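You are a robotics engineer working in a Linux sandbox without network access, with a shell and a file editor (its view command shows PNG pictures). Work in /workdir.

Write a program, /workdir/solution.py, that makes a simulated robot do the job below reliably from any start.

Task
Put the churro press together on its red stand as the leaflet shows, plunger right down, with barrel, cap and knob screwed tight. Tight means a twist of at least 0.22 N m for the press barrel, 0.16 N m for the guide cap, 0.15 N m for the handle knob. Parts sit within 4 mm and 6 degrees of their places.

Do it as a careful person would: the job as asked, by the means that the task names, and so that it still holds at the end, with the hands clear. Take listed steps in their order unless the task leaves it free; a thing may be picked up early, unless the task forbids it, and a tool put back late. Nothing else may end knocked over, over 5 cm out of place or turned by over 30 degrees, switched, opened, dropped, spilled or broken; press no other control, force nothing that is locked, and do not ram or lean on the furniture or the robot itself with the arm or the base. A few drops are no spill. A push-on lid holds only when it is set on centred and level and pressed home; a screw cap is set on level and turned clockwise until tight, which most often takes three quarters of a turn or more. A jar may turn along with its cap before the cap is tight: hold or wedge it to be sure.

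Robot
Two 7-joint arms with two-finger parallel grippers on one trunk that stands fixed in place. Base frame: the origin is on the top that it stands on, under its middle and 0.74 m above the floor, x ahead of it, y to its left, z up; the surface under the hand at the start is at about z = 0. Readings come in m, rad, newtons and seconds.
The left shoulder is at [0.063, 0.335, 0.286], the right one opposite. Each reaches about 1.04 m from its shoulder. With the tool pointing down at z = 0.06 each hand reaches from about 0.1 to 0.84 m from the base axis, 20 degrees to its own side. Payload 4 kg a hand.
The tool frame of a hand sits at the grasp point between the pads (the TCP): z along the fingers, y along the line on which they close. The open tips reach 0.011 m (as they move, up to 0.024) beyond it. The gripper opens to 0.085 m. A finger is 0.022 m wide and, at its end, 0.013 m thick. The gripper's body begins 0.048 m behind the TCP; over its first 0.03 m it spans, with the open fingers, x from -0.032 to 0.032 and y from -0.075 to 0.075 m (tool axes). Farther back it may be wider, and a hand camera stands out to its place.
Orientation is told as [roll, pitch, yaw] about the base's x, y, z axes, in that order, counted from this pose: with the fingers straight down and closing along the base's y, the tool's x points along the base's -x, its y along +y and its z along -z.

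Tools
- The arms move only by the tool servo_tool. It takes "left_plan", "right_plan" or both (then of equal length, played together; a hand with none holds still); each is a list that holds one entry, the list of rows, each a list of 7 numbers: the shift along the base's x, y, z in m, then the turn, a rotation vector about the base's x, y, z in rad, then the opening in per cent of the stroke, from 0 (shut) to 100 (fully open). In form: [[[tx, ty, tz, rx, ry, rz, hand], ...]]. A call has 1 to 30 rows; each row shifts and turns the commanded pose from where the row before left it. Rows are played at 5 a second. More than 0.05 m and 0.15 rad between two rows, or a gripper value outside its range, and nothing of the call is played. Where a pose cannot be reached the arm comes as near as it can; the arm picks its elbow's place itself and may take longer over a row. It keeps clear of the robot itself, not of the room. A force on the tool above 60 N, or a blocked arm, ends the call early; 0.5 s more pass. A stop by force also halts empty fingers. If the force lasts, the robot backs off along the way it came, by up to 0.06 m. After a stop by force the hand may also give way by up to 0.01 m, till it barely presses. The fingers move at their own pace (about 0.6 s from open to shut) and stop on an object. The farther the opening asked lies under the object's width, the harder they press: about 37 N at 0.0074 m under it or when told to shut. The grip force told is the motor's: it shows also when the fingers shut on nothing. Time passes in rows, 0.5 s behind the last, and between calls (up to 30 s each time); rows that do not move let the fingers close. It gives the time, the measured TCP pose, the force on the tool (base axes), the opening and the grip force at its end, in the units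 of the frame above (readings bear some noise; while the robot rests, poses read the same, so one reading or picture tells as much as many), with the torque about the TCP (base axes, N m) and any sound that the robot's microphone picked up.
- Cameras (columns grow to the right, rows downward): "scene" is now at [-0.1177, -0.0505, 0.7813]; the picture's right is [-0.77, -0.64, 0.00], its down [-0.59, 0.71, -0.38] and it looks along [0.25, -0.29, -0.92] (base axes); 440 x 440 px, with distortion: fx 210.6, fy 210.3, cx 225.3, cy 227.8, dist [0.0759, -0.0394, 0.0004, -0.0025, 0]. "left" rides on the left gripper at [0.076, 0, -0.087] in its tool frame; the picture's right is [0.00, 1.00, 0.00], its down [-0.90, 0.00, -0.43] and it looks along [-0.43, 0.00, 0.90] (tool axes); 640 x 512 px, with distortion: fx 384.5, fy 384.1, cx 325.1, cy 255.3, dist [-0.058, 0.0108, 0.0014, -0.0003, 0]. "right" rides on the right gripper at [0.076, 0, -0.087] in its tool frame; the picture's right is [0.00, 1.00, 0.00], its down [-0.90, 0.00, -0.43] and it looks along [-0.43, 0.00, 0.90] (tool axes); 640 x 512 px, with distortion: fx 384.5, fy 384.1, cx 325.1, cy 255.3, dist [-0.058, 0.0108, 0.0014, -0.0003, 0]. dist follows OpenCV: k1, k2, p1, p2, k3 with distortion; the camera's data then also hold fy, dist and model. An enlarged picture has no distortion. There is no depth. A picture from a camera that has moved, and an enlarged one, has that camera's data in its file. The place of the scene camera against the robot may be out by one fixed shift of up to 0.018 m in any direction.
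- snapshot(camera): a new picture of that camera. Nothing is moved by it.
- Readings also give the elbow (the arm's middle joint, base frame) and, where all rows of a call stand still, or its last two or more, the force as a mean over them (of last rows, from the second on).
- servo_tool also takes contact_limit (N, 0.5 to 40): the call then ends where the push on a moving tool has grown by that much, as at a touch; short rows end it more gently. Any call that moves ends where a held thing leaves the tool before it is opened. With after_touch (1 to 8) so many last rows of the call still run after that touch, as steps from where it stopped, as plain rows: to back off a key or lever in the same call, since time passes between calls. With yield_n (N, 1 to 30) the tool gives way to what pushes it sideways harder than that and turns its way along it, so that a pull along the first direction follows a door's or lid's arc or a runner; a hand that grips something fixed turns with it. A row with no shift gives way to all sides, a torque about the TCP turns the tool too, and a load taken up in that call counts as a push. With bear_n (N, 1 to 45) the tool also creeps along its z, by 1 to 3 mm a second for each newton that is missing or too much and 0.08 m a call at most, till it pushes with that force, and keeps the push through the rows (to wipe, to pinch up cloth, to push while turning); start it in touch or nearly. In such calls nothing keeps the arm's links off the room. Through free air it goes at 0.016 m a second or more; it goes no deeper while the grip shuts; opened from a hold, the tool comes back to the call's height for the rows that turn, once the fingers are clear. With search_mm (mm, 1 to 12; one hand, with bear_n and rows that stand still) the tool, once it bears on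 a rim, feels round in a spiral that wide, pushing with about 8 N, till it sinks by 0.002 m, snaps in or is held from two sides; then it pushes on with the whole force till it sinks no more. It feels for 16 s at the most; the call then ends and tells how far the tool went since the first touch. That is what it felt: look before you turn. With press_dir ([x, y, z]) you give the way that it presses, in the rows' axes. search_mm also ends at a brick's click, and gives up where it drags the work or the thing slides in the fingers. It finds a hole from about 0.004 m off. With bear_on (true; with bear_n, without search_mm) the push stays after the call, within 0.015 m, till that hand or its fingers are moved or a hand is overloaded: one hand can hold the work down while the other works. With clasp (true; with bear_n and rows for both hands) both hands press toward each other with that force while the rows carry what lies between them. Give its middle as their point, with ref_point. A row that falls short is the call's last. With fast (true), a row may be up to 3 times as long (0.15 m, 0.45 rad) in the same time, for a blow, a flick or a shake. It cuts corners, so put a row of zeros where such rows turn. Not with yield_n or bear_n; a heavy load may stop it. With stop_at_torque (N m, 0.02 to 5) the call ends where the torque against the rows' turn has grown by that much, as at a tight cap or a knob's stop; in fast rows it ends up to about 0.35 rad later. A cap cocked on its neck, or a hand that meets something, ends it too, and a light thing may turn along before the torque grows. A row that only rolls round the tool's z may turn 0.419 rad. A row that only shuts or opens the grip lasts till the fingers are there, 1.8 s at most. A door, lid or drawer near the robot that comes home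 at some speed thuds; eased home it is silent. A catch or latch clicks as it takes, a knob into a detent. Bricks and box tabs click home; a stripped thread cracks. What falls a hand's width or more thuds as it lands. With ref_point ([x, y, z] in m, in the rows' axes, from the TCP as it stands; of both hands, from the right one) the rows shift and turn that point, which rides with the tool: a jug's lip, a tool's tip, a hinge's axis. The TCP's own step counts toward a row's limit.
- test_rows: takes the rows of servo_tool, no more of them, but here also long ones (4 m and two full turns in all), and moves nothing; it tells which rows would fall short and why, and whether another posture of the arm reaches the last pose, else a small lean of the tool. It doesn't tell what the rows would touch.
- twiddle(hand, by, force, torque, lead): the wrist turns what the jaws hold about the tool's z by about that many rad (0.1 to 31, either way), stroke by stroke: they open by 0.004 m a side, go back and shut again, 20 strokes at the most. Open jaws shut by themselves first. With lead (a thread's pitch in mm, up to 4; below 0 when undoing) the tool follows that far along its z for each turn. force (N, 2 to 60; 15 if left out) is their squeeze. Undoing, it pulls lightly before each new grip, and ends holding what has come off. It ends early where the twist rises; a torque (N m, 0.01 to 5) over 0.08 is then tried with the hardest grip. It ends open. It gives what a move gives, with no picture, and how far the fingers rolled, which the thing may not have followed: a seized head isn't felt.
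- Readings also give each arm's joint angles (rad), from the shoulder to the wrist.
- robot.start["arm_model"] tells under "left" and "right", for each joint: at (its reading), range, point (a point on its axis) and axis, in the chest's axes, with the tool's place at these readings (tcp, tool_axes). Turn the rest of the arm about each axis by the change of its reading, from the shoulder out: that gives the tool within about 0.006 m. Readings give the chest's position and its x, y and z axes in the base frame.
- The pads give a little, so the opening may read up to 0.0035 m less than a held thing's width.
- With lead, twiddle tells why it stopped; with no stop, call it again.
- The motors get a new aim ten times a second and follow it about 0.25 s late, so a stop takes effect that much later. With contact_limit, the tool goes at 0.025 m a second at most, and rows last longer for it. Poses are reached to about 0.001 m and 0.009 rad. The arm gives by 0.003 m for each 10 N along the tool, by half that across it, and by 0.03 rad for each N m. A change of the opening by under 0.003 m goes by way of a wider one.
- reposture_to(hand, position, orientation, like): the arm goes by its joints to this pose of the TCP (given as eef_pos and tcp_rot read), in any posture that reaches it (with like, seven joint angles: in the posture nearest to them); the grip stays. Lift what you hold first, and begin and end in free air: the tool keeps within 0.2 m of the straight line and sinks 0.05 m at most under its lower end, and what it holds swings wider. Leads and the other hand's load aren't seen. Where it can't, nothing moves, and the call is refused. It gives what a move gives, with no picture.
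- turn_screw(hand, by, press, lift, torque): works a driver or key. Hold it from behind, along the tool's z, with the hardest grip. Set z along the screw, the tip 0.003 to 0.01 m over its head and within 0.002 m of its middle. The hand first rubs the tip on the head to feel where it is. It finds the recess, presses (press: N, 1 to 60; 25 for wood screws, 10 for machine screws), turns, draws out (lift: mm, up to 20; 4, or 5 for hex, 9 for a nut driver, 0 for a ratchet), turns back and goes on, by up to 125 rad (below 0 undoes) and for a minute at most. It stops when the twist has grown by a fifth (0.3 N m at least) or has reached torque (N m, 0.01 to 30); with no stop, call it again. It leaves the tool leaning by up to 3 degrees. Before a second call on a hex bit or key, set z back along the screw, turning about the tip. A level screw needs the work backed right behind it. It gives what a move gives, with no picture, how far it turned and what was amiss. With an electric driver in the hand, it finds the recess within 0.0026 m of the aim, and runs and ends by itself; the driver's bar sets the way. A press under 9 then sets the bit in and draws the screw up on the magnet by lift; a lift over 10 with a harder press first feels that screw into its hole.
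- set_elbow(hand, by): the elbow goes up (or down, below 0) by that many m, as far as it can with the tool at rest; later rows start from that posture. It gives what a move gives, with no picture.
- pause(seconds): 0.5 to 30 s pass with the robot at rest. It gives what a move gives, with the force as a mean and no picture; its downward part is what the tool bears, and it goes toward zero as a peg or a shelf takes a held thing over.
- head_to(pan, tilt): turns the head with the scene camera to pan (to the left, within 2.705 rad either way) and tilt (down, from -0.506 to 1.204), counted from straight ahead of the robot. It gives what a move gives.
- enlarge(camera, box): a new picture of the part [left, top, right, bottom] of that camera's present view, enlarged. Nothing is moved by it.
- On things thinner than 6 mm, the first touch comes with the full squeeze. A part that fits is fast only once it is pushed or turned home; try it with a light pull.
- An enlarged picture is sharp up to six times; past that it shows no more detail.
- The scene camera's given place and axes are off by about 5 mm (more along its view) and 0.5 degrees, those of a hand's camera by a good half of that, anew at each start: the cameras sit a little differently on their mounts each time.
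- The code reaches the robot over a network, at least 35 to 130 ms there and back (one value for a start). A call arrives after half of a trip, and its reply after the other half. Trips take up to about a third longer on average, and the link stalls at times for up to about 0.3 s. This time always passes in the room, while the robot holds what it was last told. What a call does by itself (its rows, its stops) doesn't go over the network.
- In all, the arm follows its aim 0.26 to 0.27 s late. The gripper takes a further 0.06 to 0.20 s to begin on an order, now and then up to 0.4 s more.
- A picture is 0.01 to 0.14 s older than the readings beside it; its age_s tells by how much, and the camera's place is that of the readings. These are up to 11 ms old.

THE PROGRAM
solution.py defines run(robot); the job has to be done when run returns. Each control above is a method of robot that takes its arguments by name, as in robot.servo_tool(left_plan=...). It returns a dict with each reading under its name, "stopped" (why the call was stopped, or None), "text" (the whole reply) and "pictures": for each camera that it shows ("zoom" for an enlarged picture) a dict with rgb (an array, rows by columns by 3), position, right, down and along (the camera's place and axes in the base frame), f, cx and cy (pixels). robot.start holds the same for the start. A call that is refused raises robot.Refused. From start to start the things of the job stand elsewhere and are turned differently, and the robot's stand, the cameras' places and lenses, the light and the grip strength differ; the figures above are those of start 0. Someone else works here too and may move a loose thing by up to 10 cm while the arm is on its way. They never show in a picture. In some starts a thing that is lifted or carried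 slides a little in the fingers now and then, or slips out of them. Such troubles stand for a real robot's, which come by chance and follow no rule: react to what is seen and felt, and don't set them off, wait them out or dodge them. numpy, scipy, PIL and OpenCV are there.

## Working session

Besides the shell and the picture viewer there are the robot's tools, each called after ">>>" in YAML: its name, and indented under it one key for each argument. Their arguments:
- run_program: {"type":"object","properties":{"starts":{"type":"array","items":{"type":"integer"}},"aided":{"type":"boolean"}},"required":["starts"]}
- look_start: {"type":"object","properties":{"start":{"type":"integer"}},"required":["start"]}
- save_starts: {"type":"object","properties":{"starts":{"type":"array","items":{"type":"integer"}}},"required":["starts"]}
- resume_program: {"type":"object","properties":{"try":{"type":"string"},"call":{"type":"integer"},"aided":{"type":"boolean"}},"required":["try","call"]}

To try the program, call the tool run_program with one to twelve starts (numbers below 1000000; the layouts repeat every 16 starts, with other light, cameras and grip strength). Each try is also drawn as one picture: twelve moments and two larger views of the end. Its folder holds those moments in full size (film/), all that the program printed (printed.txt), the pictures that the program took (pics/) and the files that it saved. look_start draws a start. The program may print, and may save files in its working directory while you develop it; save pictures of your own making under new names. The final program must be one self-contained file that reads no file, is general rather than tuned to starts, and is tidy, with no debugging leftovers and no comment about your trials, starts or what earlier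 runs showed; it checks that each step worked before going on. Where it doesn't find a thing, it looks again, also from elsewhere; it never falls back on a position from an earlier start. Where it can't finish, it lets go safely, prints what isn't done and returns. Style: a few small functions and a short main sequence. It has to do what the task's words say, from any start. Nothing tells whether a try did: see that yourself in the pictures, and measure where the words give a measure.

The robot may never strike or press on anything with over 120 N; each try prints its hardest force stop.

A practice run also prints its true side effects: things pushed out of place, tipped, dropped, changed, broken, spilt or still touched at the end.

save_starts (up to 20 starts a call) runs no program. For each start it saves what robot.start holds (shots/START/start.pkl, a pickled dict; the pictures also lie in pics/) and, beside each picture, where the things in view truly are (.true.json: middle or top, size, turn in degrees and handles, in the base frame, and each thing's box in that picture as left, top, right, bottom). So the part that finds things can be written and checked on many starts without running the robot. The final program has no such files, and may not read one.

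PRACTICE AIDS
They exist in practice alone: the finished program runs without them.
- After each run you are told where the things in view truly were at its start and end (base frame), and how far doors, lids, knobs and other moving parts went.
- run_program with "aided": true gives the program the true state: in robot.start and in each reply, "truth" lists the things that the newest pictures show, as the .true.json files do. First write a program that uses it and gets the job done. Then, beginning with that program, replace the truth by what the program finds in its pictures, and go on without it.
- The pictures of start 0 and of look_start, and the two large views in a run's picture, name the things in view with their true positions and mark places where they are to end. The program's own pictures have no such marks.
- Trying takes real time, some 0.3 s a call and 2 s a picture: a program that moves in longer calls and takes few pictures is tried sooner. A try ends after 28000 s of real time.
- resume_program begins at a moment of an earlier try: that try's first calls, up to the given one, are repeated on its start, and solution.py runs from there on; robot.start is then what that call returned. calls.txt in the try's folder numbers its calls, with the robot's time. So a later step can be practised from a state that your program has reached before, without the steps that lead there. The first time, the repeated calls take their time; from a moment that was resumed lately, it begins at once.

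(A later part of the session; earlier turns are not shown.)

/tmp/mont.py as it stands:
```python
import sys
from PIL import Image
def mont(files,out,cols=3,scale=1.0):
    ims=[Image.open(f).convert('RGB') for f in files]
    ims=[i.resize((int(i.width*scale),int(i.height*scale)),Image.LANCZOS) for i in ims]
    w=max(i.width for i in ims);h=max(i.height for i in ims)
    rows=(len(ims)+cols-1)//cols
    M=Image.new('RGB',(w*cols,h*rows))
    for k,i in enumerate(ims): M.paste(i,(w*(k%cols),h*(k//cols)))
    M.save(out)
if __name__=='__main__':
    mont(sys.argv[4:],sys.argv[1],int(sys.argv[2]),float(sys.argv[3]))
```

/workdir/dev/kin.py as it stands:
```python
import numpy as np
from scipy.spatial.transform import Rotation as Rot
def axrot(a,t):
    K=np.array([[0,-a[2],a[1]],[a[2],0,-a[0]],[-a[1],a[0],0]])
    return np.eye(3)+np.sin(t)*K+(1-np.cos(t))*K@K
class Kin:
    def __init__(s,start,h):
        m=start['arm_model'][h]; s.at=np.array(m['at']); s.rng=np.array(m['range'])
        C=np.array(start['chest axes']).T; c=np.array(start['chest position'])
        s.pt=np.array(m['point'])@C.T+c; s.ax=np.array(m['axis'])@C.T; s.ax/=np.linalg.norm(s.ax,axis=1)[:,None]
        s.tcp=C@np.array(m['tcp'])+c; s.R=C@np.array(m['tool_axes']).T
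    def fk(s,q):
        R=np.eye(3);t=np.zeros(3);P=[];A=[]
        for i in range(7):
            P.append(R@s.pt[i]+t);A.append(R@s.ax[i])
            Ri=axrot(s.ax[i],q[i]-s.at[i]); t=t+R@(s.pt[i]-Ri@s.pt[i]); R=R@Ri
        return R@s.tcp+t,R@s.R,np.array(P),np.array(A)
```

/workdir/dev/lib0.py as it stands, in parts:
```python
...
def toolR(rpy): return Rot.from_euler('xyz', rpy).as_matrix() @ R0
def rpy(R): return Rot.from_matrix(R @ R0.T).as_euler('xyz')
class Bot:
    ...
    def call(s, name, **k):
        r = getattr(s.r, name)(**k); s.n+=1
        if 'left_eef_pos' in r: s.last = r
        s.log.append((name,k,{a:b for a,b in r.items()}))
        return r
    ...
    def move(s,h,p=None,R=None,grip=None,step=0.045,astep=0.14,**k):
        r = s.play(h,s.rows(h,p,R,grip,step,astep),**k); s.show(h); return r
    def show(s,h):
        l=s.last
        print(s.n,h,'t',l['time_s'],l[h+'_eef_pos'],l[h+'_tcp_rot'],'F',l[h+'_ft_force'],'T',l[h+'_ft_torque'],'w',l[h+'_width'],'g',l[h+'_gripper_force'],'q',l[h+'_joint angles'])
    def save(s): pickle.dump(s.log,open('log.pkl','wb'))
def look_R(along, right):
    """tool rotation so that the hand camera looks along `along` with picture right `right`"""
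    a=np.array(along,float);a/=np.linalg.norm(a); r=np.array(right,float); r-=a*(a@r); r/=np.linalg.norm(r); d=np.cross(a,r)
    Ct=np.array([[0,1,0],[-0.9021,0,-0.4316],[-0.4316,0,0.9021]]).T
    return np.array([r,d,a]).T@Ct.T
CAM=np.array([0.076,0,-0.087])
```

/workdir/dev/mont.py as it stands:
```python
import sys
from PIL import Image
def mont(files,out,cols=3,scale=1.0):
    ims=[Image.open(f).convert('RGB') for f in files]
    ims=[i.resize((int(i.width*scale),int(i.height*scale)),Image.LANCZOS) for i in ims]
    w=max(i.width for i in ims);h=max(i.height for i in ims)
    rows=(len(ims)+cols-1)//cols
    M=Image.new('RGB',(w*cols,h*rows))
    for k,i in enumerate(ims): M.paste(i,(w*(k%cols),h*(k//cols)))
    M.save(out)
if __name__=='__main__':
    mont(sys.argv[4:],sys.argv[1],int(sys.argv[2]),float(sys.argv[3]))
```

```bash
cd /workdir; cat >> dev/lib0.py <<'EOF'
def proj(c,P):
    d=np.atleast_2d(np.array(P,float))-c['position']; z=d@c['along']; x=d@c['right']/z; y=d@c['down']/z
    if 'dist' in c:
        k1,k2,p1,p2,k3=c['dist']; r2=x*x+y*y; k=1+k1*r2+k2*r2*r2+k3*r2**3
        x,y=x*k+2*p1*x*y+p2*(r2+2*x*x), y*k+p1*(r2+2*y*y)+2*p2*x*y
    return np.c_[c['f']*x+c['cx'],c.get('fy',c['f'])*y+c['cy']]
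def zoom_at(b,h,c,P,half):
    u,v=proj(c,P)[0]; r=half*c['f']/np.linalg.norm(np.array(P)-c['position']); r=max(r,43)
    box=[int(max(0,u-r*1.25)),int(max(0,v-r)),int(min(640,u+r*1.25)),int(min(512,v+r))]
    try: return b.call('enlarge',camera=h,box=box)
    except Exception as e: print('zoom refused',box,e)
EOF
cat > /tmp/body.py <<'EOF'
def run(robot):
    b=Bot(robot); h='right'
    b.move(h,[0.25,-0.62,0.36])
    def view(c,target,right,items):
        R=look_R(np.array(target)-c,right); p=np.array(c)-R@CAM
        r=b.call('reposture_to',hand=h,position=p.tolist(),orientation=rpy(R).tolist()); b.show(h)
        c=b.call('snapshot',camera=h)['pictures'][h]
        for P,half in items: zoom_at(b,h,c,P,half)
    noz=([0.247,-0.804,0.025],0.035);pl=([0.046,-0.426,0.083],0.095);pt=([0.046,-0.426,0.15],0.02);han=([0.262,-0.301,0.01],0.06);bar=([0.045,-0.668,0.058],0.07);cap=([0.284,-0.578,0.015],0.035);kn=([0.229,-0.412,0.015],0.02);st=([0.15,-0.55,0.05],0.09)
    view([0.3,-0.55,0.42],[0.22,-0.55,0],[0,1,0],[st,cap,kn,bar])
    view([0.5,-0.55,0.25],[0.15,-0.55,0.0],[0,1,0],[st,pl,pt,bar])
    view([0.5,-0.5,0.1],[0.15,-0.5,0.0],[0,1,0],[st,pl,pt,bar,cap,kn,han])
    view([0.5,-0.75,0.08],[0.2,-0.78,0.0],[0,1,0],[noz,bar])
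    view([0.5,-0.65,0.3],[0.2,-0.7,0.0],[0,1,0],[noz,bar])
    b.save()
EOF
cat dev/lib0.py /tmp/body.py > solution.py
```

```text
(no output)
```

>>> run_program:
  starts: [13]
  aided: true

```text
start 13: the program crashed; ended at 7 s after 8 calls; force stops 0; side effects: none; picture: runs/005_start13/film.png
truly, at the start (base frame, m): star nozzle middle [0.247, -0.804, 0.025], turned -58.0 degrees; plunger middle [0.046, -0.426, 0.083], turned -45.0 degrees; cross handle middle [0.262, -0.301, 0.01], turned 56.0 degrees; press barrel middle [0.045, -0.668, 0.058], turned 68.0 degrees; guide cap middle [0.284, -0.578, 0.015], turned 99.0 degrees; handle knob middle [0.229, -0.412, 0.015], turned 58.0 degrees; leaflet middle [-0.139, -0.531, 0.133], turned 100.0 degrees; nozzle rest middle [0.248, -0.69, 0.017], turned 90.0 degrees; pineapple mould middle [0.238, -0.079, 0.053], turned 90.0 degrees; hibiscus mould middle [0.238, -0.027, 0.053], turned 90.0 degrees; mamey mould middle [0.238, -0.131, 0.053], turned 90.0 degrees; lime mould middle [0.238, -0.183, 0.053], turned 90.0 degrees; mamey mould middle [0.158, -0.079, 0.053], turned 90.0 degrees; lime mould middle [0.158, -0.027, 0.053], turned 90.0 degrees; hibiscus mould middle [0.158, -0.131, 0.053], turned 90.0 degrees
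truly, at the end (base frame, m): star nozzle middle [0.247, -0.804, 0.025], turned -58.0 degrees; plunger middle [0.046, -0.426, 0.083], turned -45.0 degrees; cross handle middle [0.262, -0.301, 0.01], turned 56.0 degrees; press barrel middle [0.045, -0.668, 0.058], turned 68.0 degrees; guide cap middle [0.284, -0.578, 0.015], turned 99.0 degrees; handle knob middle [0.229, -0.412, 0.015], turned 58.0 degrees; nozzle rest middle [0.248, -0.69, 0.017], turned 90.0 degrees; pineapple mould middle [0.238, -0.079, 0.053], turned 90.0 degrees; hibiscus mould middle [0.238, -0.027, 0.053], turned 90.0 degrees; mamey mould middle [0.238, -0.131, 0.053], turned 90.0 degrees; lime mould middle [0.238, -0.183, 0.053], turned 90.0 degrees; mamey mould middle [0.158, -0.079, 0.053], turned 90.0 degrees; lime mould middle [0.158, -0.027, 0.053], turned 90.0 degrees; hibiscus mould middle [0.158, -0.131, 0.053], turned 90.0 degrees
1 right t 2.4 [0.2491, -0.6202, 0.3617] [0.0, 0.0, 0.0] F [0.1, -0.1, -0.1] T [0.0, 0.0, -0.02] w 0.0853 g 0.1 q [-1.11, 0.084, -0.124, 1.595, 0.01, 1.463, -2.157]
2 right t 5.9 [0.3085, -0.5505, 0.3045] [-0.004, 0.633, -0.002] F [-0.1, 0.2, -0.1] T [-0.03, -0.04, -0.03] w 0.0853 g 0.1 q [-0.112, 0.499, 0.574, 1.47, 0.129, 1.744, -2.456]
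Traceback (most recent call last):
  File "solution.py", line 60, in run
    view([0.5,-0.55,0.25],[0.15,-0.55,0.0],[0,1,0],[st,pl,pt,bar])
    ~~~~^^^^^^^^^^^^^^^^^^^^^^^^^^^^^^^^^^^^^^^^^^^^^^^^^^^^^^^^^^
  File "solution.py", line 55, in view
    r=b.call('reposture_to',hand=h,position=p.tolist(),orientation=rpy(R).tolist()); b.show(h)
  File "solution.py", line 10, in call
    r = getattr(s.r, name)(**k); s.n+=1
Refused: it found no way there; nothing moved
```

```bash
cd /workdir; cat >> dev/kin.py <<'EOF'
    def setup(s):
        p,R,P,A=s.fk(np.zeros(7)); s.sign=np.sign([A[i][1 if i%2 else 2] for i in range(7)])
        s.S=np.array([P[0][0],P[0][1],P[1][2]]); s.L=(P[3][2]-P[1][2],P[5][2]-P[3][2],p[2]-P[5][2]); s.Rz=R
    def ik(s,p,R,swivel=0.0):
        """all postures (<=4) for this pose with the elbow swung by swivel from its top place"""
        if not hasattr(s,'S'): s.setup()
        a,b,c=s.L; W=np.array(p)-c*R[:,2]-s.S; d=np.linalg.norm(W)
        ce=(d*d-a*a-b*b)/(2*a*b)
        if abs(ce)>1: return []
        a4=np.arccos(ce); w=W/d; up=np.array([0,0,1.])-w*w[2]; up/=np.linalg.norm(up); up=axrot(w,swivel)@up
        al=np.arccos((a*a+d*d-b*b)/(2*a*d)); u=np.cos(al)*w+np.sin(al)*up
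        y=np.cross(up,w); M=np.c_[np.cross(y,u),y,u]
        N=(M@axrot([0,1,0],a4)).T@R@s.Rz.T
        def zyz(M):
            b=np.arccos(np.clip(M[2,2],-1,1)); a=np.arctan2(M[1,2],M[0,2]); c=np.arctan2(M[2,1],-M[2,0])
            return [(a,b,c),(a+np.pi,-b,c+np.pi)]
        out=[]
        for sh in zyz(M):
            for wr in zyz(N):
                q=np.array([*sh,a4,*wr])*s.sign; q=(q+np.pi)%(2*np.pi)-np.pi
                out.append(q)
        return out
    def margin(s,q): return np.minimum(q-s.rng[:,0],s.rng[:,1]-q)
    def best(s,p,R,near=None):
        c=[]
        for sw in (0,.3,-.3,.6,-.6):
            for q in s.ik(p,R,sw):
                m=s.margin(q).min()
                if m>0.02: c.append((abs(sw)+0.3*(abs(q[2])+abs(q[4]))+ (0.1*np.abs(q-near).sum() if near is not None else 0)-2*min(m,0.2),q))
        return min(c,key=lambda t:t[0])[1] if c else None
EOF
cat >> dev/lib0.py <<'EOF'
def goto(b,h,p,R):
    if not hasattr(b,'kin'): b.kin={k:Kin(b.r.start,k) for k in ('left','right')}
    q=b.kin[h].best(p,R,np.array(b.last[h+'_joint angles']))
    if q is None: print('NO IK',p); return None
    try: r=b.call('reposture_to',hand=h,position=np.array(p).tolist(),orientation=rpy(R).tolist(),like=q.tolist())
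    except Exception as e: print('refused',p,q.round(2),e); return None
    b.show(h); return r
EOF
python3 -c "
import sys; sys.path.insert(0,'dev')
from kin import *
from lib0 import *
np.set_printoptions(precision=3,suppress=True,linewidth=150)
d=pickle.load(open(f'shots/13/start.pkl','rb'))
for h in ('left','right'):
  k=Kin(d,h)
  for q in k.ik(d[h+'_eef_pos'],toolR(d[h+'_tcp_rot'])): print(q,k.fk(q)[0],rpy(k.fk(q)[1]))
  print(d[h+'_joint angles'],d[h+'_eef_pos'])
for c,t in [([0.5,-0.55,0.25],[0.15,-0.55,0.0]),([0.5,-0.5,0.1],[0.15,-0.5,0.0]),([0.5,-0.75,0.08],[0.2,-0.78,0.0]),([0.5,-0.65,0.3],[0.2,-0.7,0.0])]:
  R=look_R(np.array(t)-c,[0,-1,0]); p=np.array(c)-R@CAM; print(p,k.best(p,R))
"
sed -i 's/r=b.call(.reposture_to.*$/r=goto(b,h,p,R)/; s/0\],\[0,1,0\],\[st,pl/0],[0,-1,0],[st,pl/; s/0\],\[0,1,0\],\[noz/0],[0,-1,0],[noz/' /tmp/body.py; cat /tmp/body.py; cat dev/kin.py dev/lib0.py /tmp/body.py > solution.py
```

```text
[0.793 0.657 0.    0.661 0.    1.824 2.349] [ 0.453 -0.071  0.388] [-0. -0. -0.]
[ 0.793  0.657  0.     0.661 -3.142 -1.824 -0.793] [ 0.454 -0.071  0.388] [ 0. -0. -0.]
[-2.349 -0.657 -3.142  0.661  0.     1.824  2.349] [ 0.437 -0.088  0.388] [ 0. -0. -0.]
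[-2.349 -0.657 -3.142  0.661 -3.142 -1.824 -0.793] [ 0.437 -0.087  0.388] [ 0. -0. -0.]
[0.815, 0.656, 0.073, 0.661, -0.045, 1.826, 2.374] [0.4544, -0.0701, 0.388]
[-1.566  0.085  0.     1.647  0.     1.41  -1.576] [ 0.063 -0.676  0.345] [ 0.  0. -0.]
[-1.566  0.085  0.     1.647 -3.141 -1.41   1.566] [ 0.063 -0.676  0.345] [ 0.  0. -0.]
[ 1.576 -0.085 -3.142  1.647  0.     1.41  -1.576] [ 0.087 -0.676  0.345] [ 0.  0. -0.]
[ 1.576 -0.085 -3.142  1.647 -3.141 -1.41   1.566] [ 0.086 -0.676  0.345] [ 0.  0. -0.]
[-1.482, 0.084, 0.096, 1.649, -0.009, 1.41, -1.562] [0.0619, -0.6762, 0.3451]
[ 0.391 -0.55   0.211] [-0.429  0.633  0.     1.411  0.202  1.562  0.379]
[ 0.384 -0.5    0.099] [-0.296  0.986  0.     1.332  0.221  1.645  0.217]
[ 0.385 -0.761  0.081] [-0.626  1.272  0.     0.716  0.559  1.824  0.657]
[ 0.4   -0.663  0.244] [-0.597  0.595  0.     1.3    0.277  1.473  0.607]
def run(robot):
    b=Bot(robot); h='right'
    b.move(h,[0.25,-0.62,0.36])
    def view(c,target,right,items):
        R=look_R(np.array(target)-c,right); p=np.array(c)-R@CAM
        r=goto(b,h,p,R)
        c=b.call('snapshot',camera=h)['pictures'][h]
        for P,half in items: zoom_at(b,h,c,P,half)
    noz=([0.247,-0.804,0.025],0.035);pl=([0.046,-0.426,0.083],0.095);pt=([0.046,-0.426,0.15],0.02);han=([0.262,-0.301,0.01],0.06);bar=([0.045,-0.668,0.058],0.07);cap=([0.284,-0.578,0.015],0.035);kn=([0.229,-0.412,0.015],0.02);st=([0.15,-0.55,0.05],0.09)
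    view([0.3,-0.55,0.42],[0.22,-0.55,0],[0,1,0],[st,cap,kn,bar])
    view([0.5,-0.55,0.25],[0.15,-0.55,0.0],[0,-1,0],[st,pl,pt,bar])
    view([0.5,-0.5,0.1],[0.15,-0.5,0.0],[0,-1,0],[st,pl,pt,bar,cap,kn,han])
    view([0.5,-0.75,0.08],[0.2,-0.78,0.0],[0,-1,0],[noz,bar])
    view([0.5,-0.65,0.3],[0.2,-0.7,0.0],[0,-1,0],[noz,bar])
    b.save()
```

>>> run_program:
  starts: [13]
  aided: true

```text
start 13: the program ran to its end; ended at 25 s after 30 calls; force stops 0; side effects: none; picture: runs/006_start13/film.png
truly, at the start (base frame, m): star nozzle middle [0.247, -0.804, 0.025], turned -58.0 degrees; plunger middle [0.046, -0.426, 0.083], turned -45.0 degrees; cross handle middle [0.262, -0.301, 0.01], turned 56.0 degrees; press barrel middle [0.045, -0.668, 0.058], turned 68.0 degrees; guide cap middle [0.284, -0.578, 0.015], turned 99.0 degrees; handle knob middle [0.229, -0.412, 0.015], turned 58.0 degrees; leaflet middle [-0.139, -0.531, 0.133], turned 100.0 degrees; nozzle rest middle [0.248, -0.69, 0.017], turned 90.0 degrees; pineapple mould middle [0.238, -0.079, 0.053], turned 90.0 degrees; hibiscus mould middle [0.238, -0.027, 0.053], turned 90.0 degrees; mamey mould middle [0.238, -0.131, 0.053], turned 90.0 degrees; lime mould middle [0.238, -0.183, 0.053], turned 90.0 degrees; mamey mould middle [0.158, -0.079, 0.053], turned 90.0 degrees; lime mould middle [0.158, -0.027, 0.053], turned 90.0 degrees; hibiscus mould middle [0.158, -0.131, 0.053], turned 90.0 degrees
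truly, at the end (base frame, m): star nozzle middle [0.247, -0.804, 0.025], turned -58.0 degrees; plunger middle [0.046, -0.426, 0.083], turned -45.0 degrees; cross handle middle [0.262, -0.301, 0.01], turned 56.0 degrees; press barrel middle [0.045, -0.668, 0.058], turned 68.0 degrees; guide cap middle [0.284, -0.578, 0.015], turned 99.0 degrees; handle knob middle [0.229, -0.412, 0.015], turned 58.0 degrees; nozzle rest middle [0.248, -0.69, 0.017], turned 90.0 degrees; pineapple mould middle [0.238, -0.079, 0.053], turned 90.0 degrees; hibiscus mould middle [0.238, -0.027, 0.053], turned 90.0 degrees; mamey mould middle [0.238, -0.131, 0.053], turned 90.0 degrees; lime mould middle [0.238, -0.183, 0.053], turned 90.0 degrees; hopper middle [0.243, -0.99, 0.048], turned 90.0 degrees; mamey mould middle [0.158, -0.079, 0.053], turned 90.0 degrees; lime mould middle [0.158, -0.027, 0.053], turned 90.0 degrees; hibiscus mould middle [0.158, -0.131, 0.053], turned 90.0 degrees
1 right t 2.4 [0.2491, -0.6202, 0.3617] [0.0, 0.0, 0.0] F [0.1, -0.1, -0.1] T [0.0, 0.0, -0.02] w 0.0853 g 0.1 q [-1.11, 0.084, -0.124, 1.595, 0.01, 1.463, -2.157]
2 right t 4.9 [0.309, -0.5508, 0.3048] [0.005, 0.635, 0.005] F [-0.1, 0.2, -0.1] T [-0.03, -0.04, -0.03] w 0.0853 g 0.1 q [-0.494, 0.471, -0.028, 1.447, 0.288, 1.799, -2.691]
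8 right t 16.2 [0.3915, -0.5502, 0.2107] [0.007, -0.506, 3.136] F [-0.1, -0.6, -0.3] T [-0.02, -0.03, -0.01] w 0.0853 g 0.1 q [-0.424, 0.634, 0.009, 1.41, 0.202, 1.562, 0.379]
14 right t 18.6 [0.3848, -0.4998, 0.0996] [-0.003, -0.846, -3.138] F [1.1, 0.0, 0.0] T [0.0, 0.02, 0.01] w 0.0853 g 0.1 q [-0.293, 0.986, 0.012, 1.33, 0.216, 1.646, 0.229]
23 right t 22.0 [0.3844, -0.7607, 0.0814] [0.036, -0.867, -3.075] F [-0.9, -0.1, 0.7] T [0.0, 0.02, 0.02] w 0.0853 g 0.0 q [-0.625, 1.274, 0.007, 0.714, 0.557, 1.826, 0.663]
27 right t 25.0 [0.3995, -0.6627, 0.2442] [0.091, -0.34, -3.086] F [-1.3, -0.2, -0.7] T [-0.04, -0.03, -0.01] w 0.0853 g 0.1 q [-0.593, 0.592, 0.009, 1.304, 0.276, 1.468, 0.613]
```

```bash
cd /workdir; ls runs/006_start13/pics | grep png | tr '\n' ' '; python3 -c "
from PIL import Image
import glob,os
os.makedirs('/tmp/v',exist_ok=True)
fs=sorted(glob.glob('runs/006_start13/pics/0*.png'))[3:]
for i,f in enumerate(fs): Image.open(f).rotate(180 if i>4 else 0).save(f'/tmp/v/{i:02d}.png')
"; python3 /tmp/mont.py /tmp/m.png 3 0.8 /tmp/v/0[0-8].png;  python3 /tmp/mont.py /tmp/m2.png 3 0.8 /tmp/v/1[0-9].png /tmp/v/2[0-2].png
```

```text
000_left.png 000_right.png 000_scene.png 003_right.png 005_zoom.png 006_zoom.png 007_zoom.png 008_zoom.png 011_right.png 012_zoom.png 013_zoom.png 014_zoom.png 015_zoom.png 017_right.png 018_zoom.png 019_zoom.png 020_zoom.png 021_zoom.png 022_zoom.png 023_zoom.png 024_zoom.png 027_right.png 028_zoom.png 029_zoom.png 031_right.png 032_zoom.png 033_zoom.png 
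```

View /tmp/m.png

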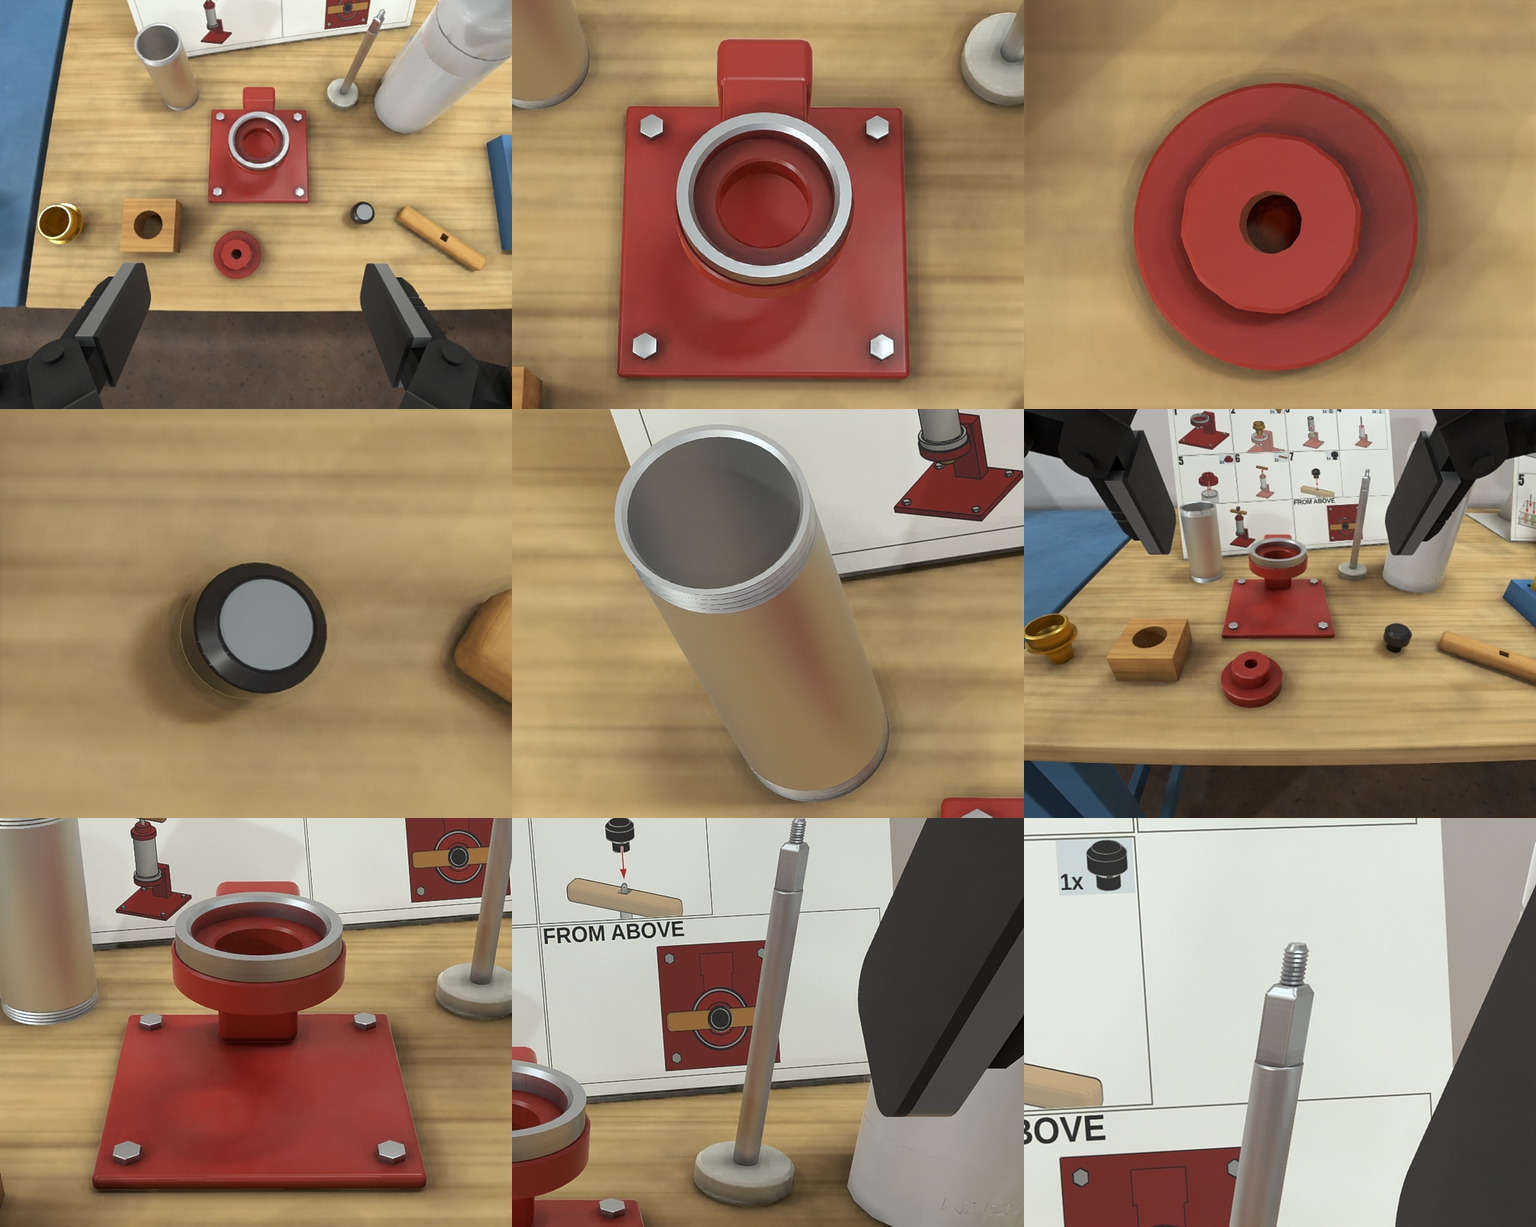

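View /tmp/m2.png

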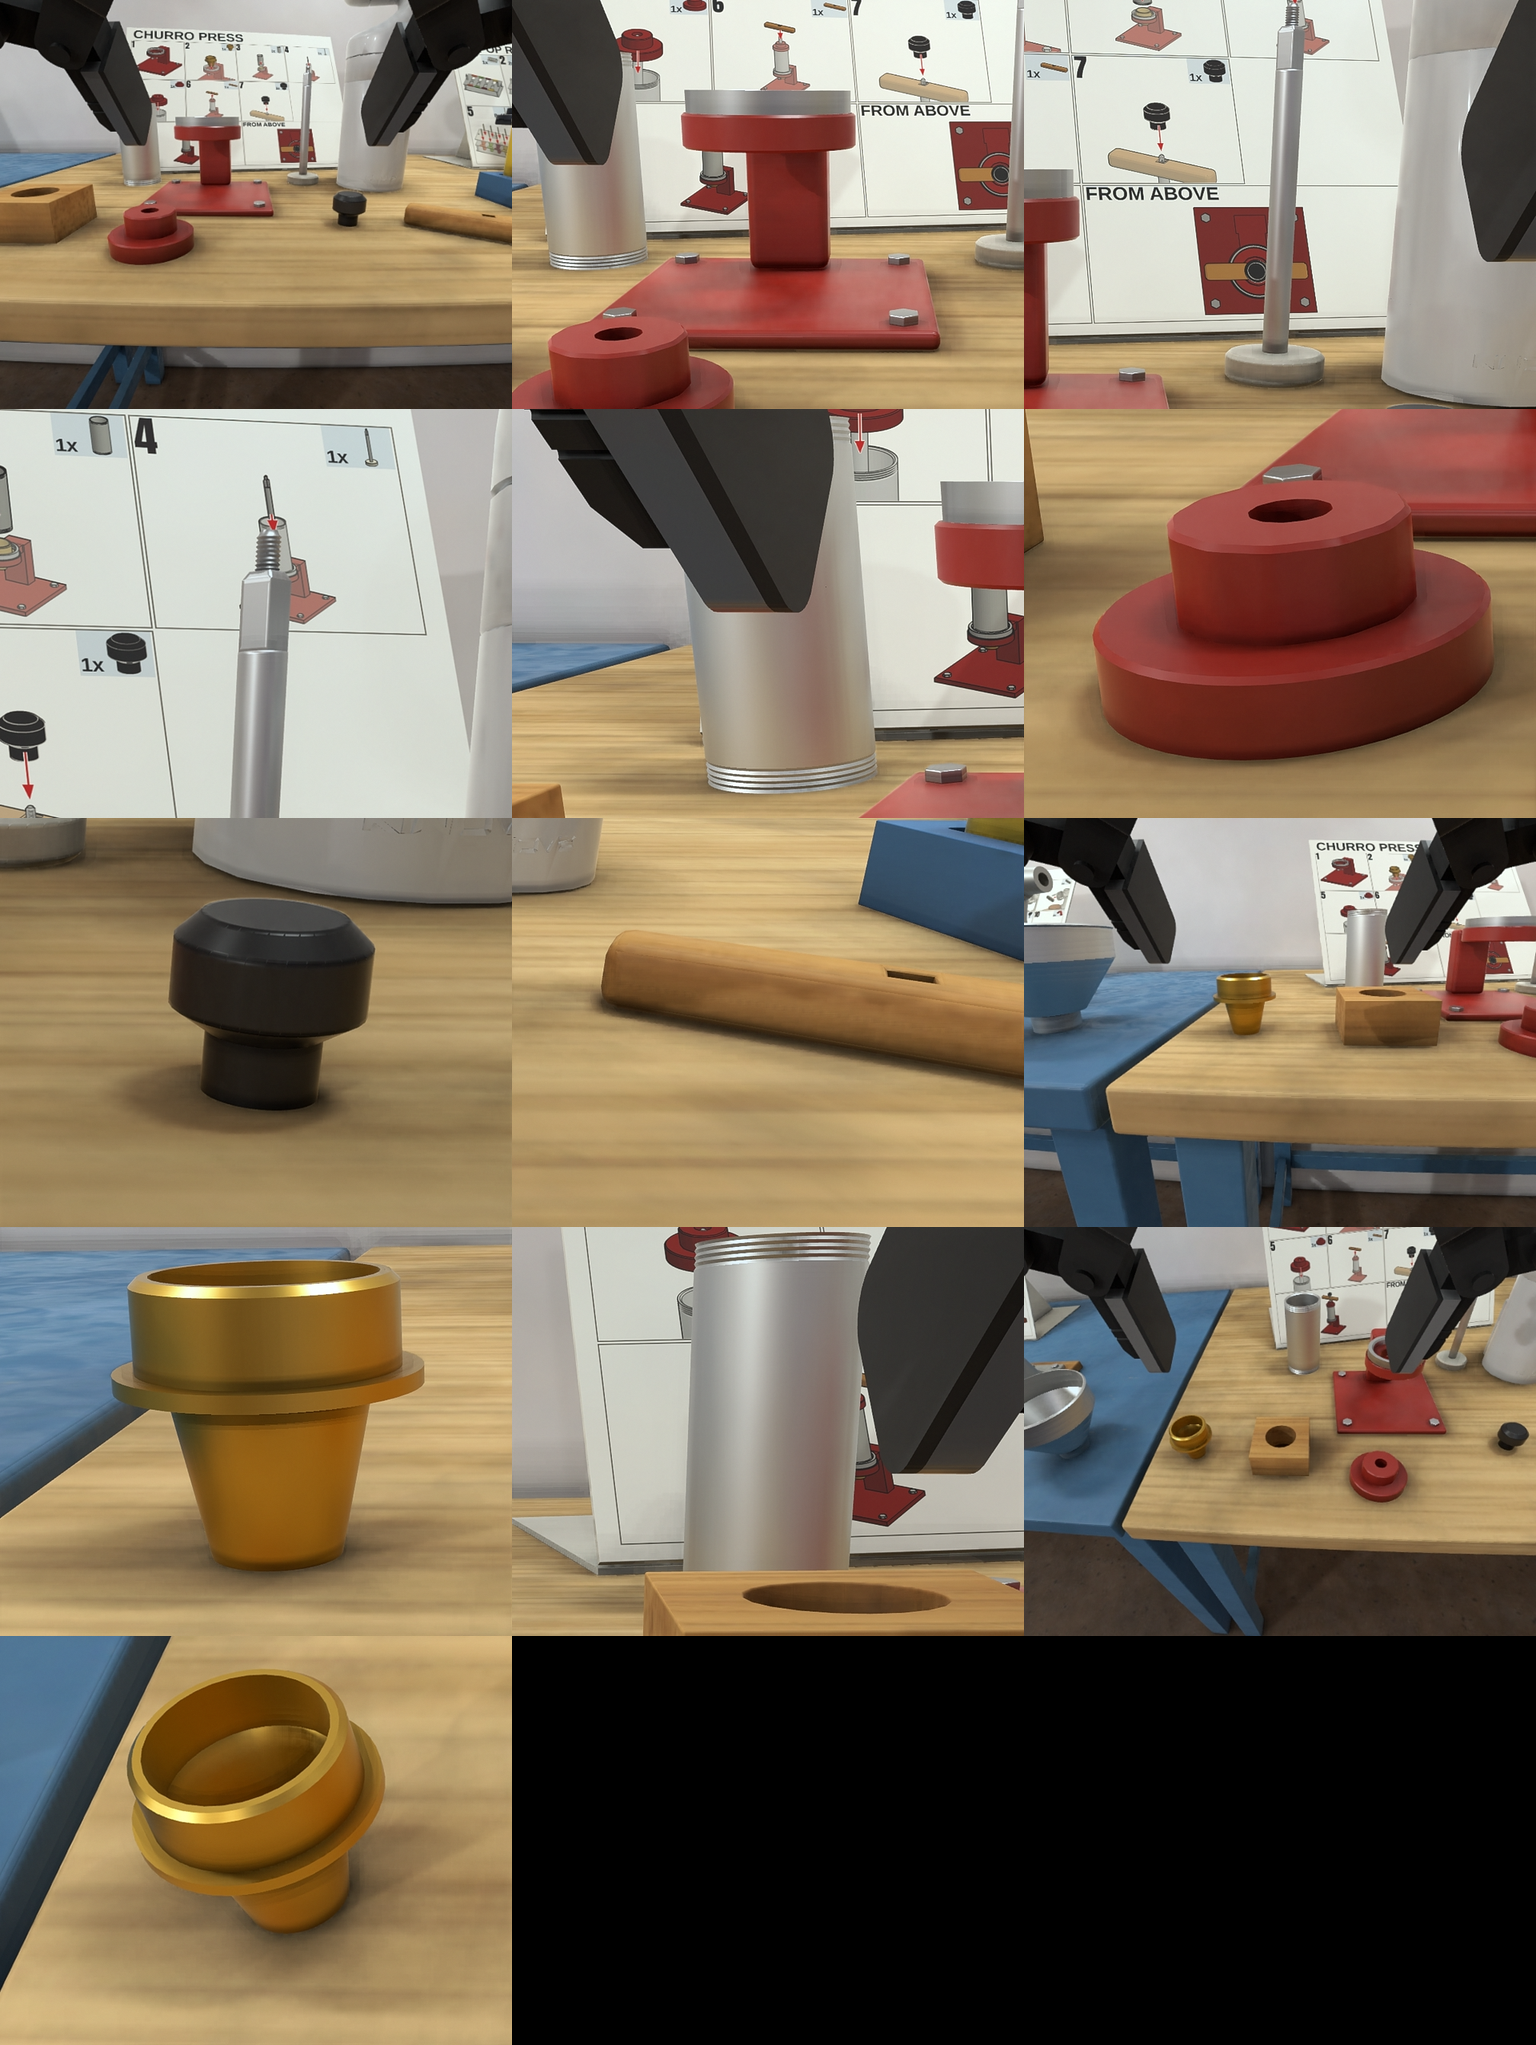

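```bash
cd /workdir; cat > dev/meas.py <<'EOF'
import sys,pickle,cv2,numpy as np
sys.path.insert(0,'/workdir/dev')
from lib0 import *
def pics(run):
    L=pickle.load(open(f'/workdir/runs/{run}/log.pkl','rb'))
    return [p for n,k,r in L for p in r.get('pictures',{}).values()]
def rect(c,O,U,V,ur,vr,res):
    u=np.arange(ur[0],ur[1],res);v=np.arange(vr[1],vr[0],-res)
    P=np.array(O)+u[None,:,None]*np.array(U)+v[:,None,None]*np.array(V)
    uv=proj(c,P.reshape(-1,3)).reshape(len(v),len(u),2).astype(np.float32)
    im=cv2.remap(c['rgb'],uv[...,0],uv[...,1],cv2.INTER_CUBIC)
    return im
def grid(im,ur,vr,res,g=0.005):
    im=im.copy(); o=im.copy()
    for k in range(int(np.ceil(ur[0]/g)),int(ur[1]/g)+1):
        x=int(round((k*g-ur[0])/res)); cv2.line(o,(x,0),(x,im.shape[0]),(0,255,255),1)
    for k in range(int(np.ceil(vr[0]/g)),int(vr[1]/g)+1):
        y=int(round((vr[1]-k*g)/res)); cv2.line(o,(0,y),(im.shape[1],y),(0,255,255),1)
    im=cv2.addWeighted(im,.75,o,.25,0)
    for k in range(int(np.ceil(ur[0]/g)),int(ur[1]/g)+1):
        if k%2==0: cv2.putText(im,f'{k*g*1000:.0f}',(int((k*g-ur[0])/res)-8,12),0,.4,(0,0,255),1)
    for k in range(int(np.ceil(vr[0]/g)),int(vr[1]/g)+1):
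        cv2.putText(im,f'{k*g*1000:.0f}',(0,int((vr[1]-k*g)/res)+4),0,.4,(0,0,255),1)
    return im
def side(c,xy,ur,vr,res):
    O=np.array([*xy,0]); d=O-c['position']; d[2]=0; d/=np.linalg.norm(d)
    return grid(rect(c,O,np.cross(d,[0,0,1]),[0,0,1],ur,vr,res),ur,vr,res)
def tile(ims,out,W=1700):
    rows=[[]];w=0
    for i in ims:
        if w+i.shape[1]>W and rows[-1]: rows.append([]);w=0
        rows[-1].append(i);w+=i.shape[1]
    H=sum(max(i.shape[0] for i in r) for r in rows); M=np.zeros((H,max(sum(i.shape[1] for i in r) for r in rows),3),np.uint8);y=0
    for r in rows:
        x=0
        for i in r: M[y:y+i.shape[0],x:x+i.shape[1]]=i;x+=i.shape[1]
        y+=max(i.shape[0] for i in r)
    cv2.imwrite(out,M[...,::-1])
EOF
python3 -c "
import sys; sys.path.insert(0,'dev')
from meas import *
P=pics('006_start13')
r=0.00012
ims=[side(P[19],(0.247,-0.804),(-.033,.033),(-.005,.055),r),side(P[15],(0.284,-0.578),(-.037,.037),(-.012,.04),r),side(P[16],(0.229,-0.412),(-.02,.02),(-.005,.037),r),
side(P[13],(0.046,-0.426),(-.015,.015),(.115,.172),r),side(P[12],(0.046,-0.426),(-.03,.03),(-.005,.03),r),side(P[11],(0.152,-0.55),(-.045,.045),(0.06,.105),r)]
tile(ims,'/tmp/m.png')
"
```

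```text
(no output)
```

View /tmp/m.png

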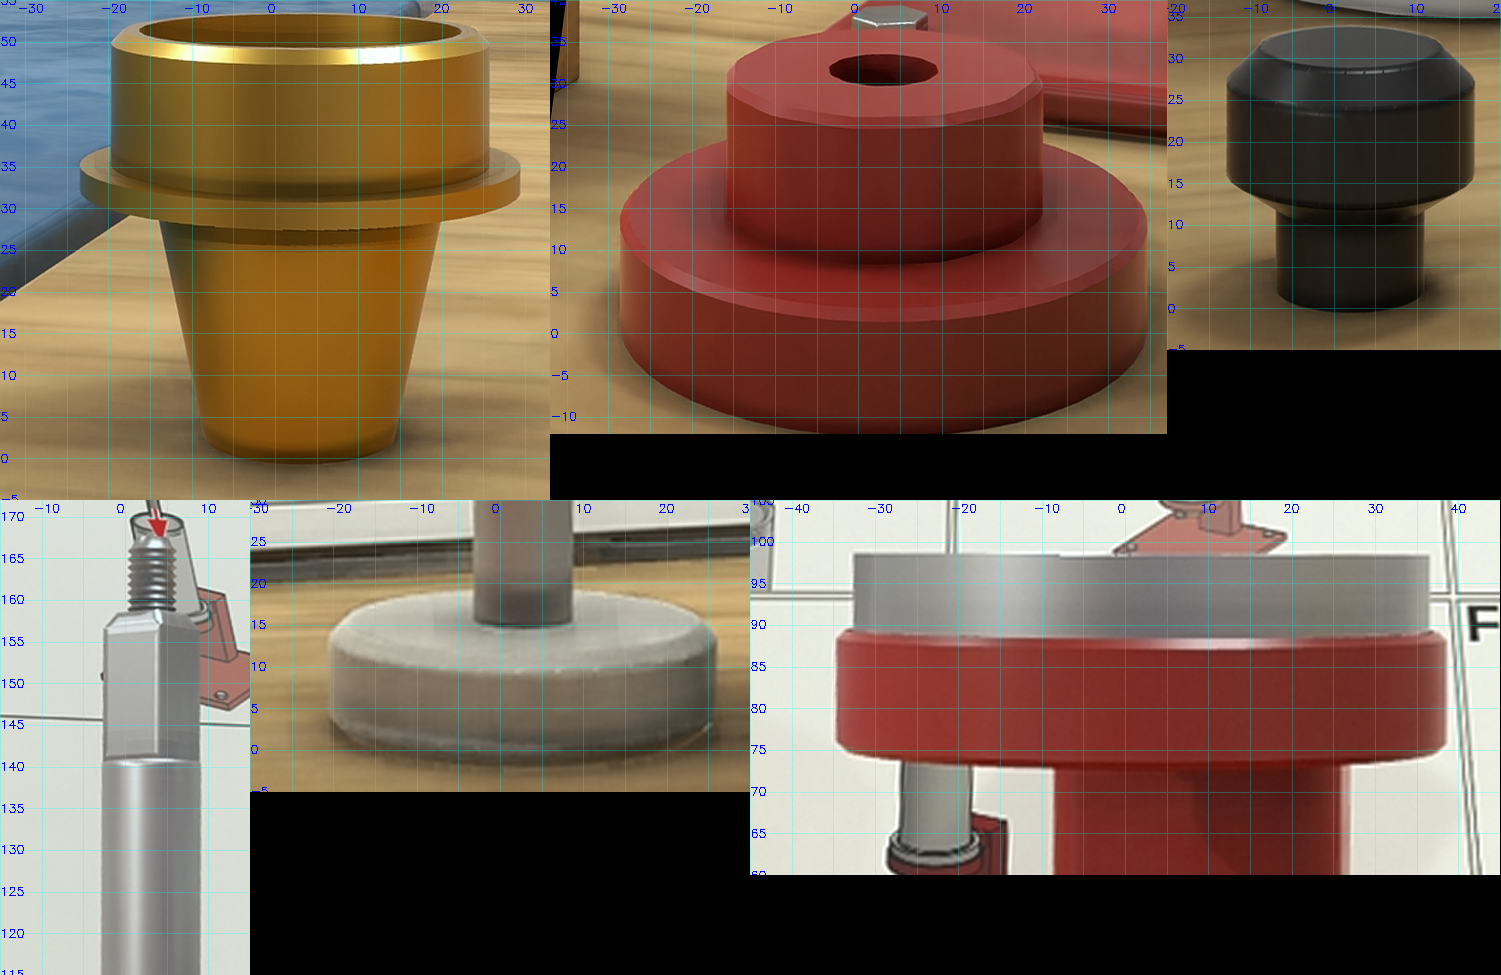

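```bash
cd /workdir; python3 -c "
import sys; sys.path.insert(0,'dev')
from meas import *
P=pics('006_start13')
def top(c,xy,z,h,res,hv=None):
    hv=hv or (-h,h)
    return grid(rect(c,[*xy,z],[0,1,0],[-1,0,0],(-h,h),hv,res),(-h,h),hv,res)
for c in P: c['position']=c['position']+0.0028*c['right']+np.array([0,0,-0.002])*0
ims=[top(P[1],(0.15,-0.55),0.096,.042,.00014,(-.042,.08)),top(P[1],(0.15,-0.55),0.007,.085,.0002,(-.07,.1)),top(P[2],(0.284,-0.578),0.029,.035,.00014),top(P[4],(0.045,-0.668),0.115,.033,.00014),top(P[3],(0.229,-0.412),0.029,.02,.00014)]
tile(ims,'/tmp/m.png')
"
```

```text
(no output)
```

View /tmp/m.png

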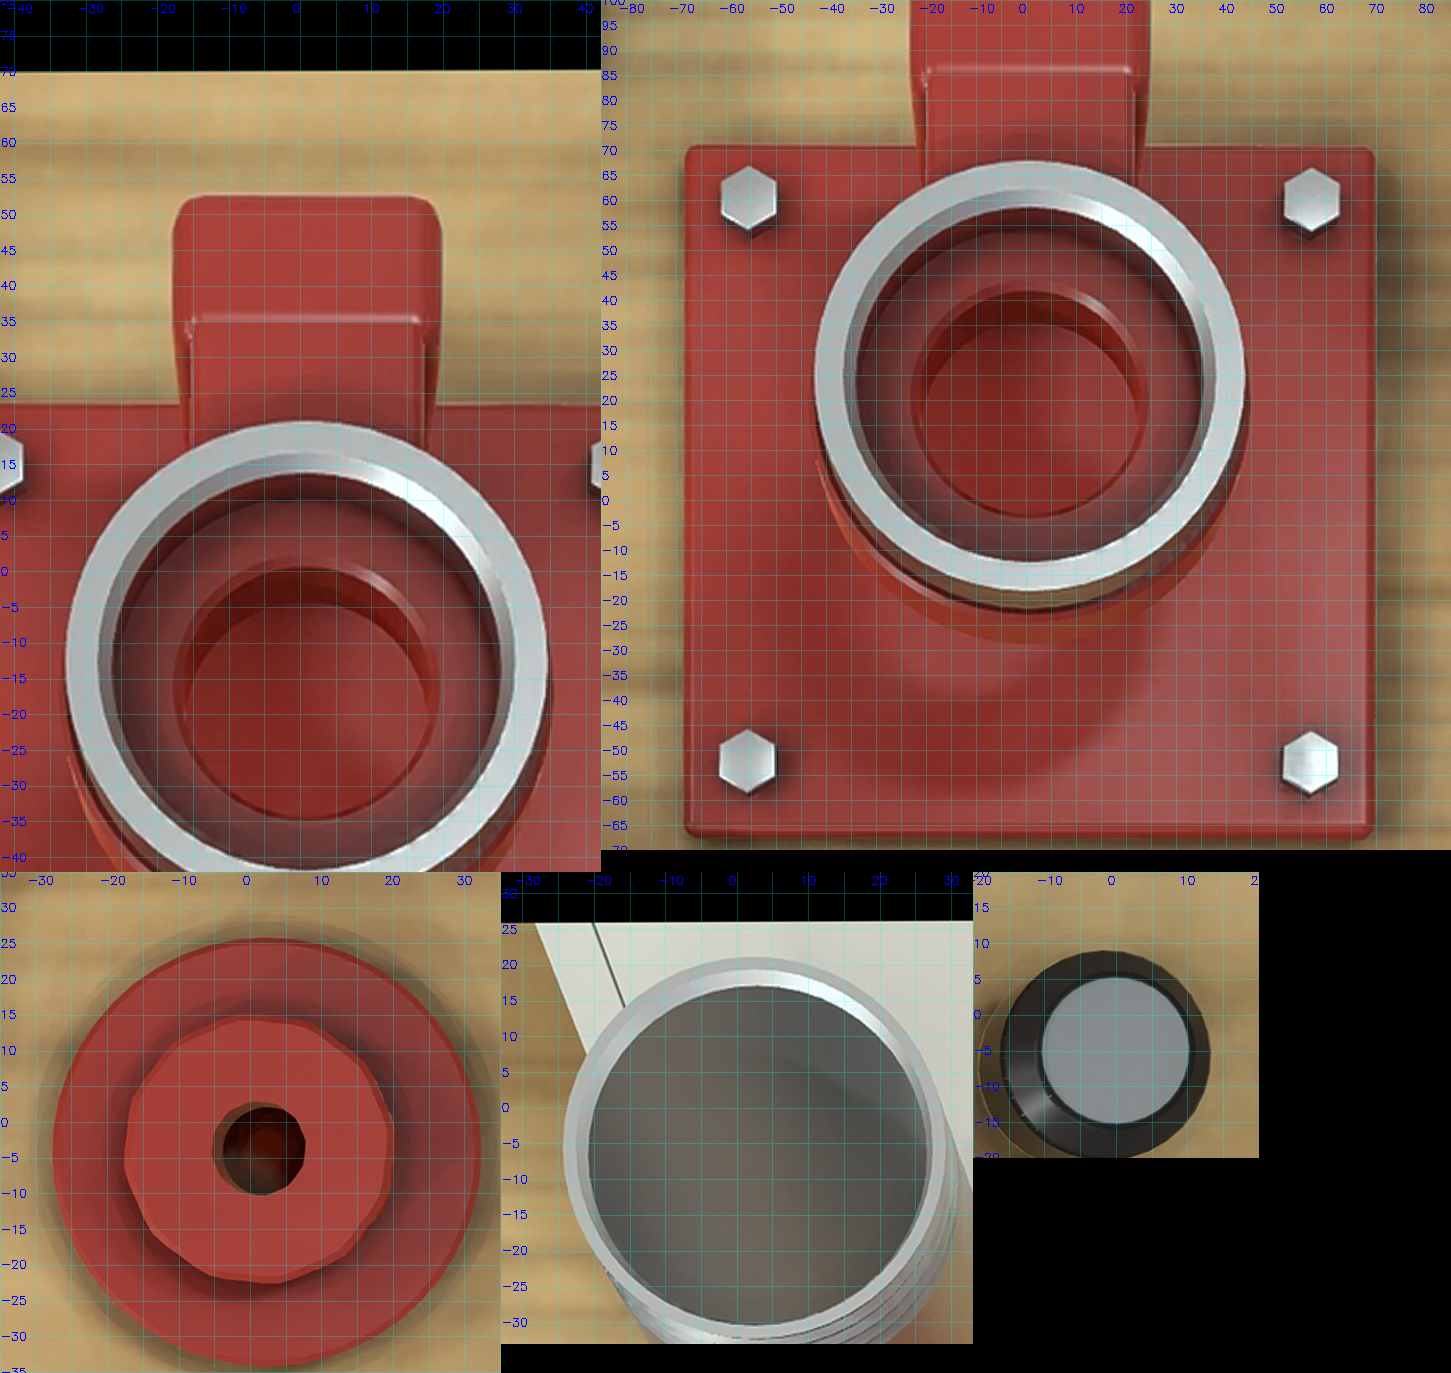

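```bash
cd /workdir; cat >> dev/lib0.py <<'EOF'
def tip(w): return 0.011+0.93*(np.sqrt(0.0571**2-(0.0376-(0.085-w)/2)**2)-0.043)
def down(yaw,tilt=0.0): return Rot.from_euler('z',yaw).as_matrix()@toolR([0,tilt,0])
def truth(b,name):
    for n,k,r in b.log[::-1]+[(0,0,b.r.start)]:
        for t in r.get('truth',[]) if isinstance(r.get('truth'),list) else []:
            if t['name']==name: return t
def snap(b,h,zoom=None,half=0.05):
    r=b.call('snapshot',camera=h); c=r['pictures'][h]
    if zoom is not None: zoom_at(b,h,c,zoom,half)
    return r
def txt(r):
    print('   |', ' | '.join(l for l in r['text'].split('\n') if not l.startswith(('left_','right_','chest','head','time_s'))))
def rel(b,h,d,yaw=0,n=1,grip=None,**k):
    if grip is not None: b.grip[h]=grip
    r=b.call('servo_tool',**{h+'_plan':[[[d[0]/n,d[1]/n,d[2]/n,0,0,yaw/n,b.grip[h]]]*n]},**k); b.show(h); txt(r); return r
EOF
cat > /tmp/body.py <<'EOF'
def run(robot):
    b=Bot(robot); h='right'
    print(str(robot.start['truth'])[:300])
    ring=np.array([0.158,-0.55])
    noz=[0.223,-0.779]
    Y=-1.57+3.14
    goto(b,h,[*noz,0.2],down(Y))
    b.move(h,[*noz,0.10],down(Y),grip=80)
    snap(b,h,[*noz,.04])
    z=0.040+tip(0.045)
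    b.move(h,[*noz,z],down(Y),step=0.02)
    rel(b,h,[0,0,0],grip=0)
    b.move(h,[*noz,0.19],down(Y))
    snap(b,h,[*noz,0.19-.02])
    b.move(h,[*ring,0.19],down(Y))
    b.move(h,[*ring,0.16],down(Y))
    snap(b,h,[*ring,0.11],0.06)
    rel(b,h,[0,0,-0.06],n=6,contact_limit=4)
    snap(b,h,[*ring,0.1],0.06)
    rel(b,h,[0,0,0],grip=80)
    b.move(h,[*ring,0.16],down(Y))
    snap(b,h,[*ring,0.1],0.06)
    print(truth(b,'star nozzle'))
    b.move(h,[*ring,0.24],down(Y))
    bar=[0,-0.719]
    b.move(h,[*bar,0.22],down(Y),grip=100)
    b.move(h,[*bar,0.16],down(Y),grip=100)
    snap(b,h,[*bar,.115])
    b.move(h,[*bar,0.10],down(Y),step=0.02)
    rel(b,h,[0,0,0],grip=0)
    b.move(h,[*bar,0.24],down(Y))
    snap(b,h)
    b.move(h,[*ring,0.24],down(Y))
    b.move(h,[*ring,0.22],down(Y))
    snap(b,h,[*ring,0.11],0.06)
    rel(b,h,[0,0,-0.05],n=6,contact_limit=4)
    snap(b,h,[*ring,0.1],0.06)
    print(truth(b,'press barrel'))
    b.save()
EOF
cat dev/kin.py dev/lib0.py /tmp/body.py > solution.py
```

```text
(no output)
```

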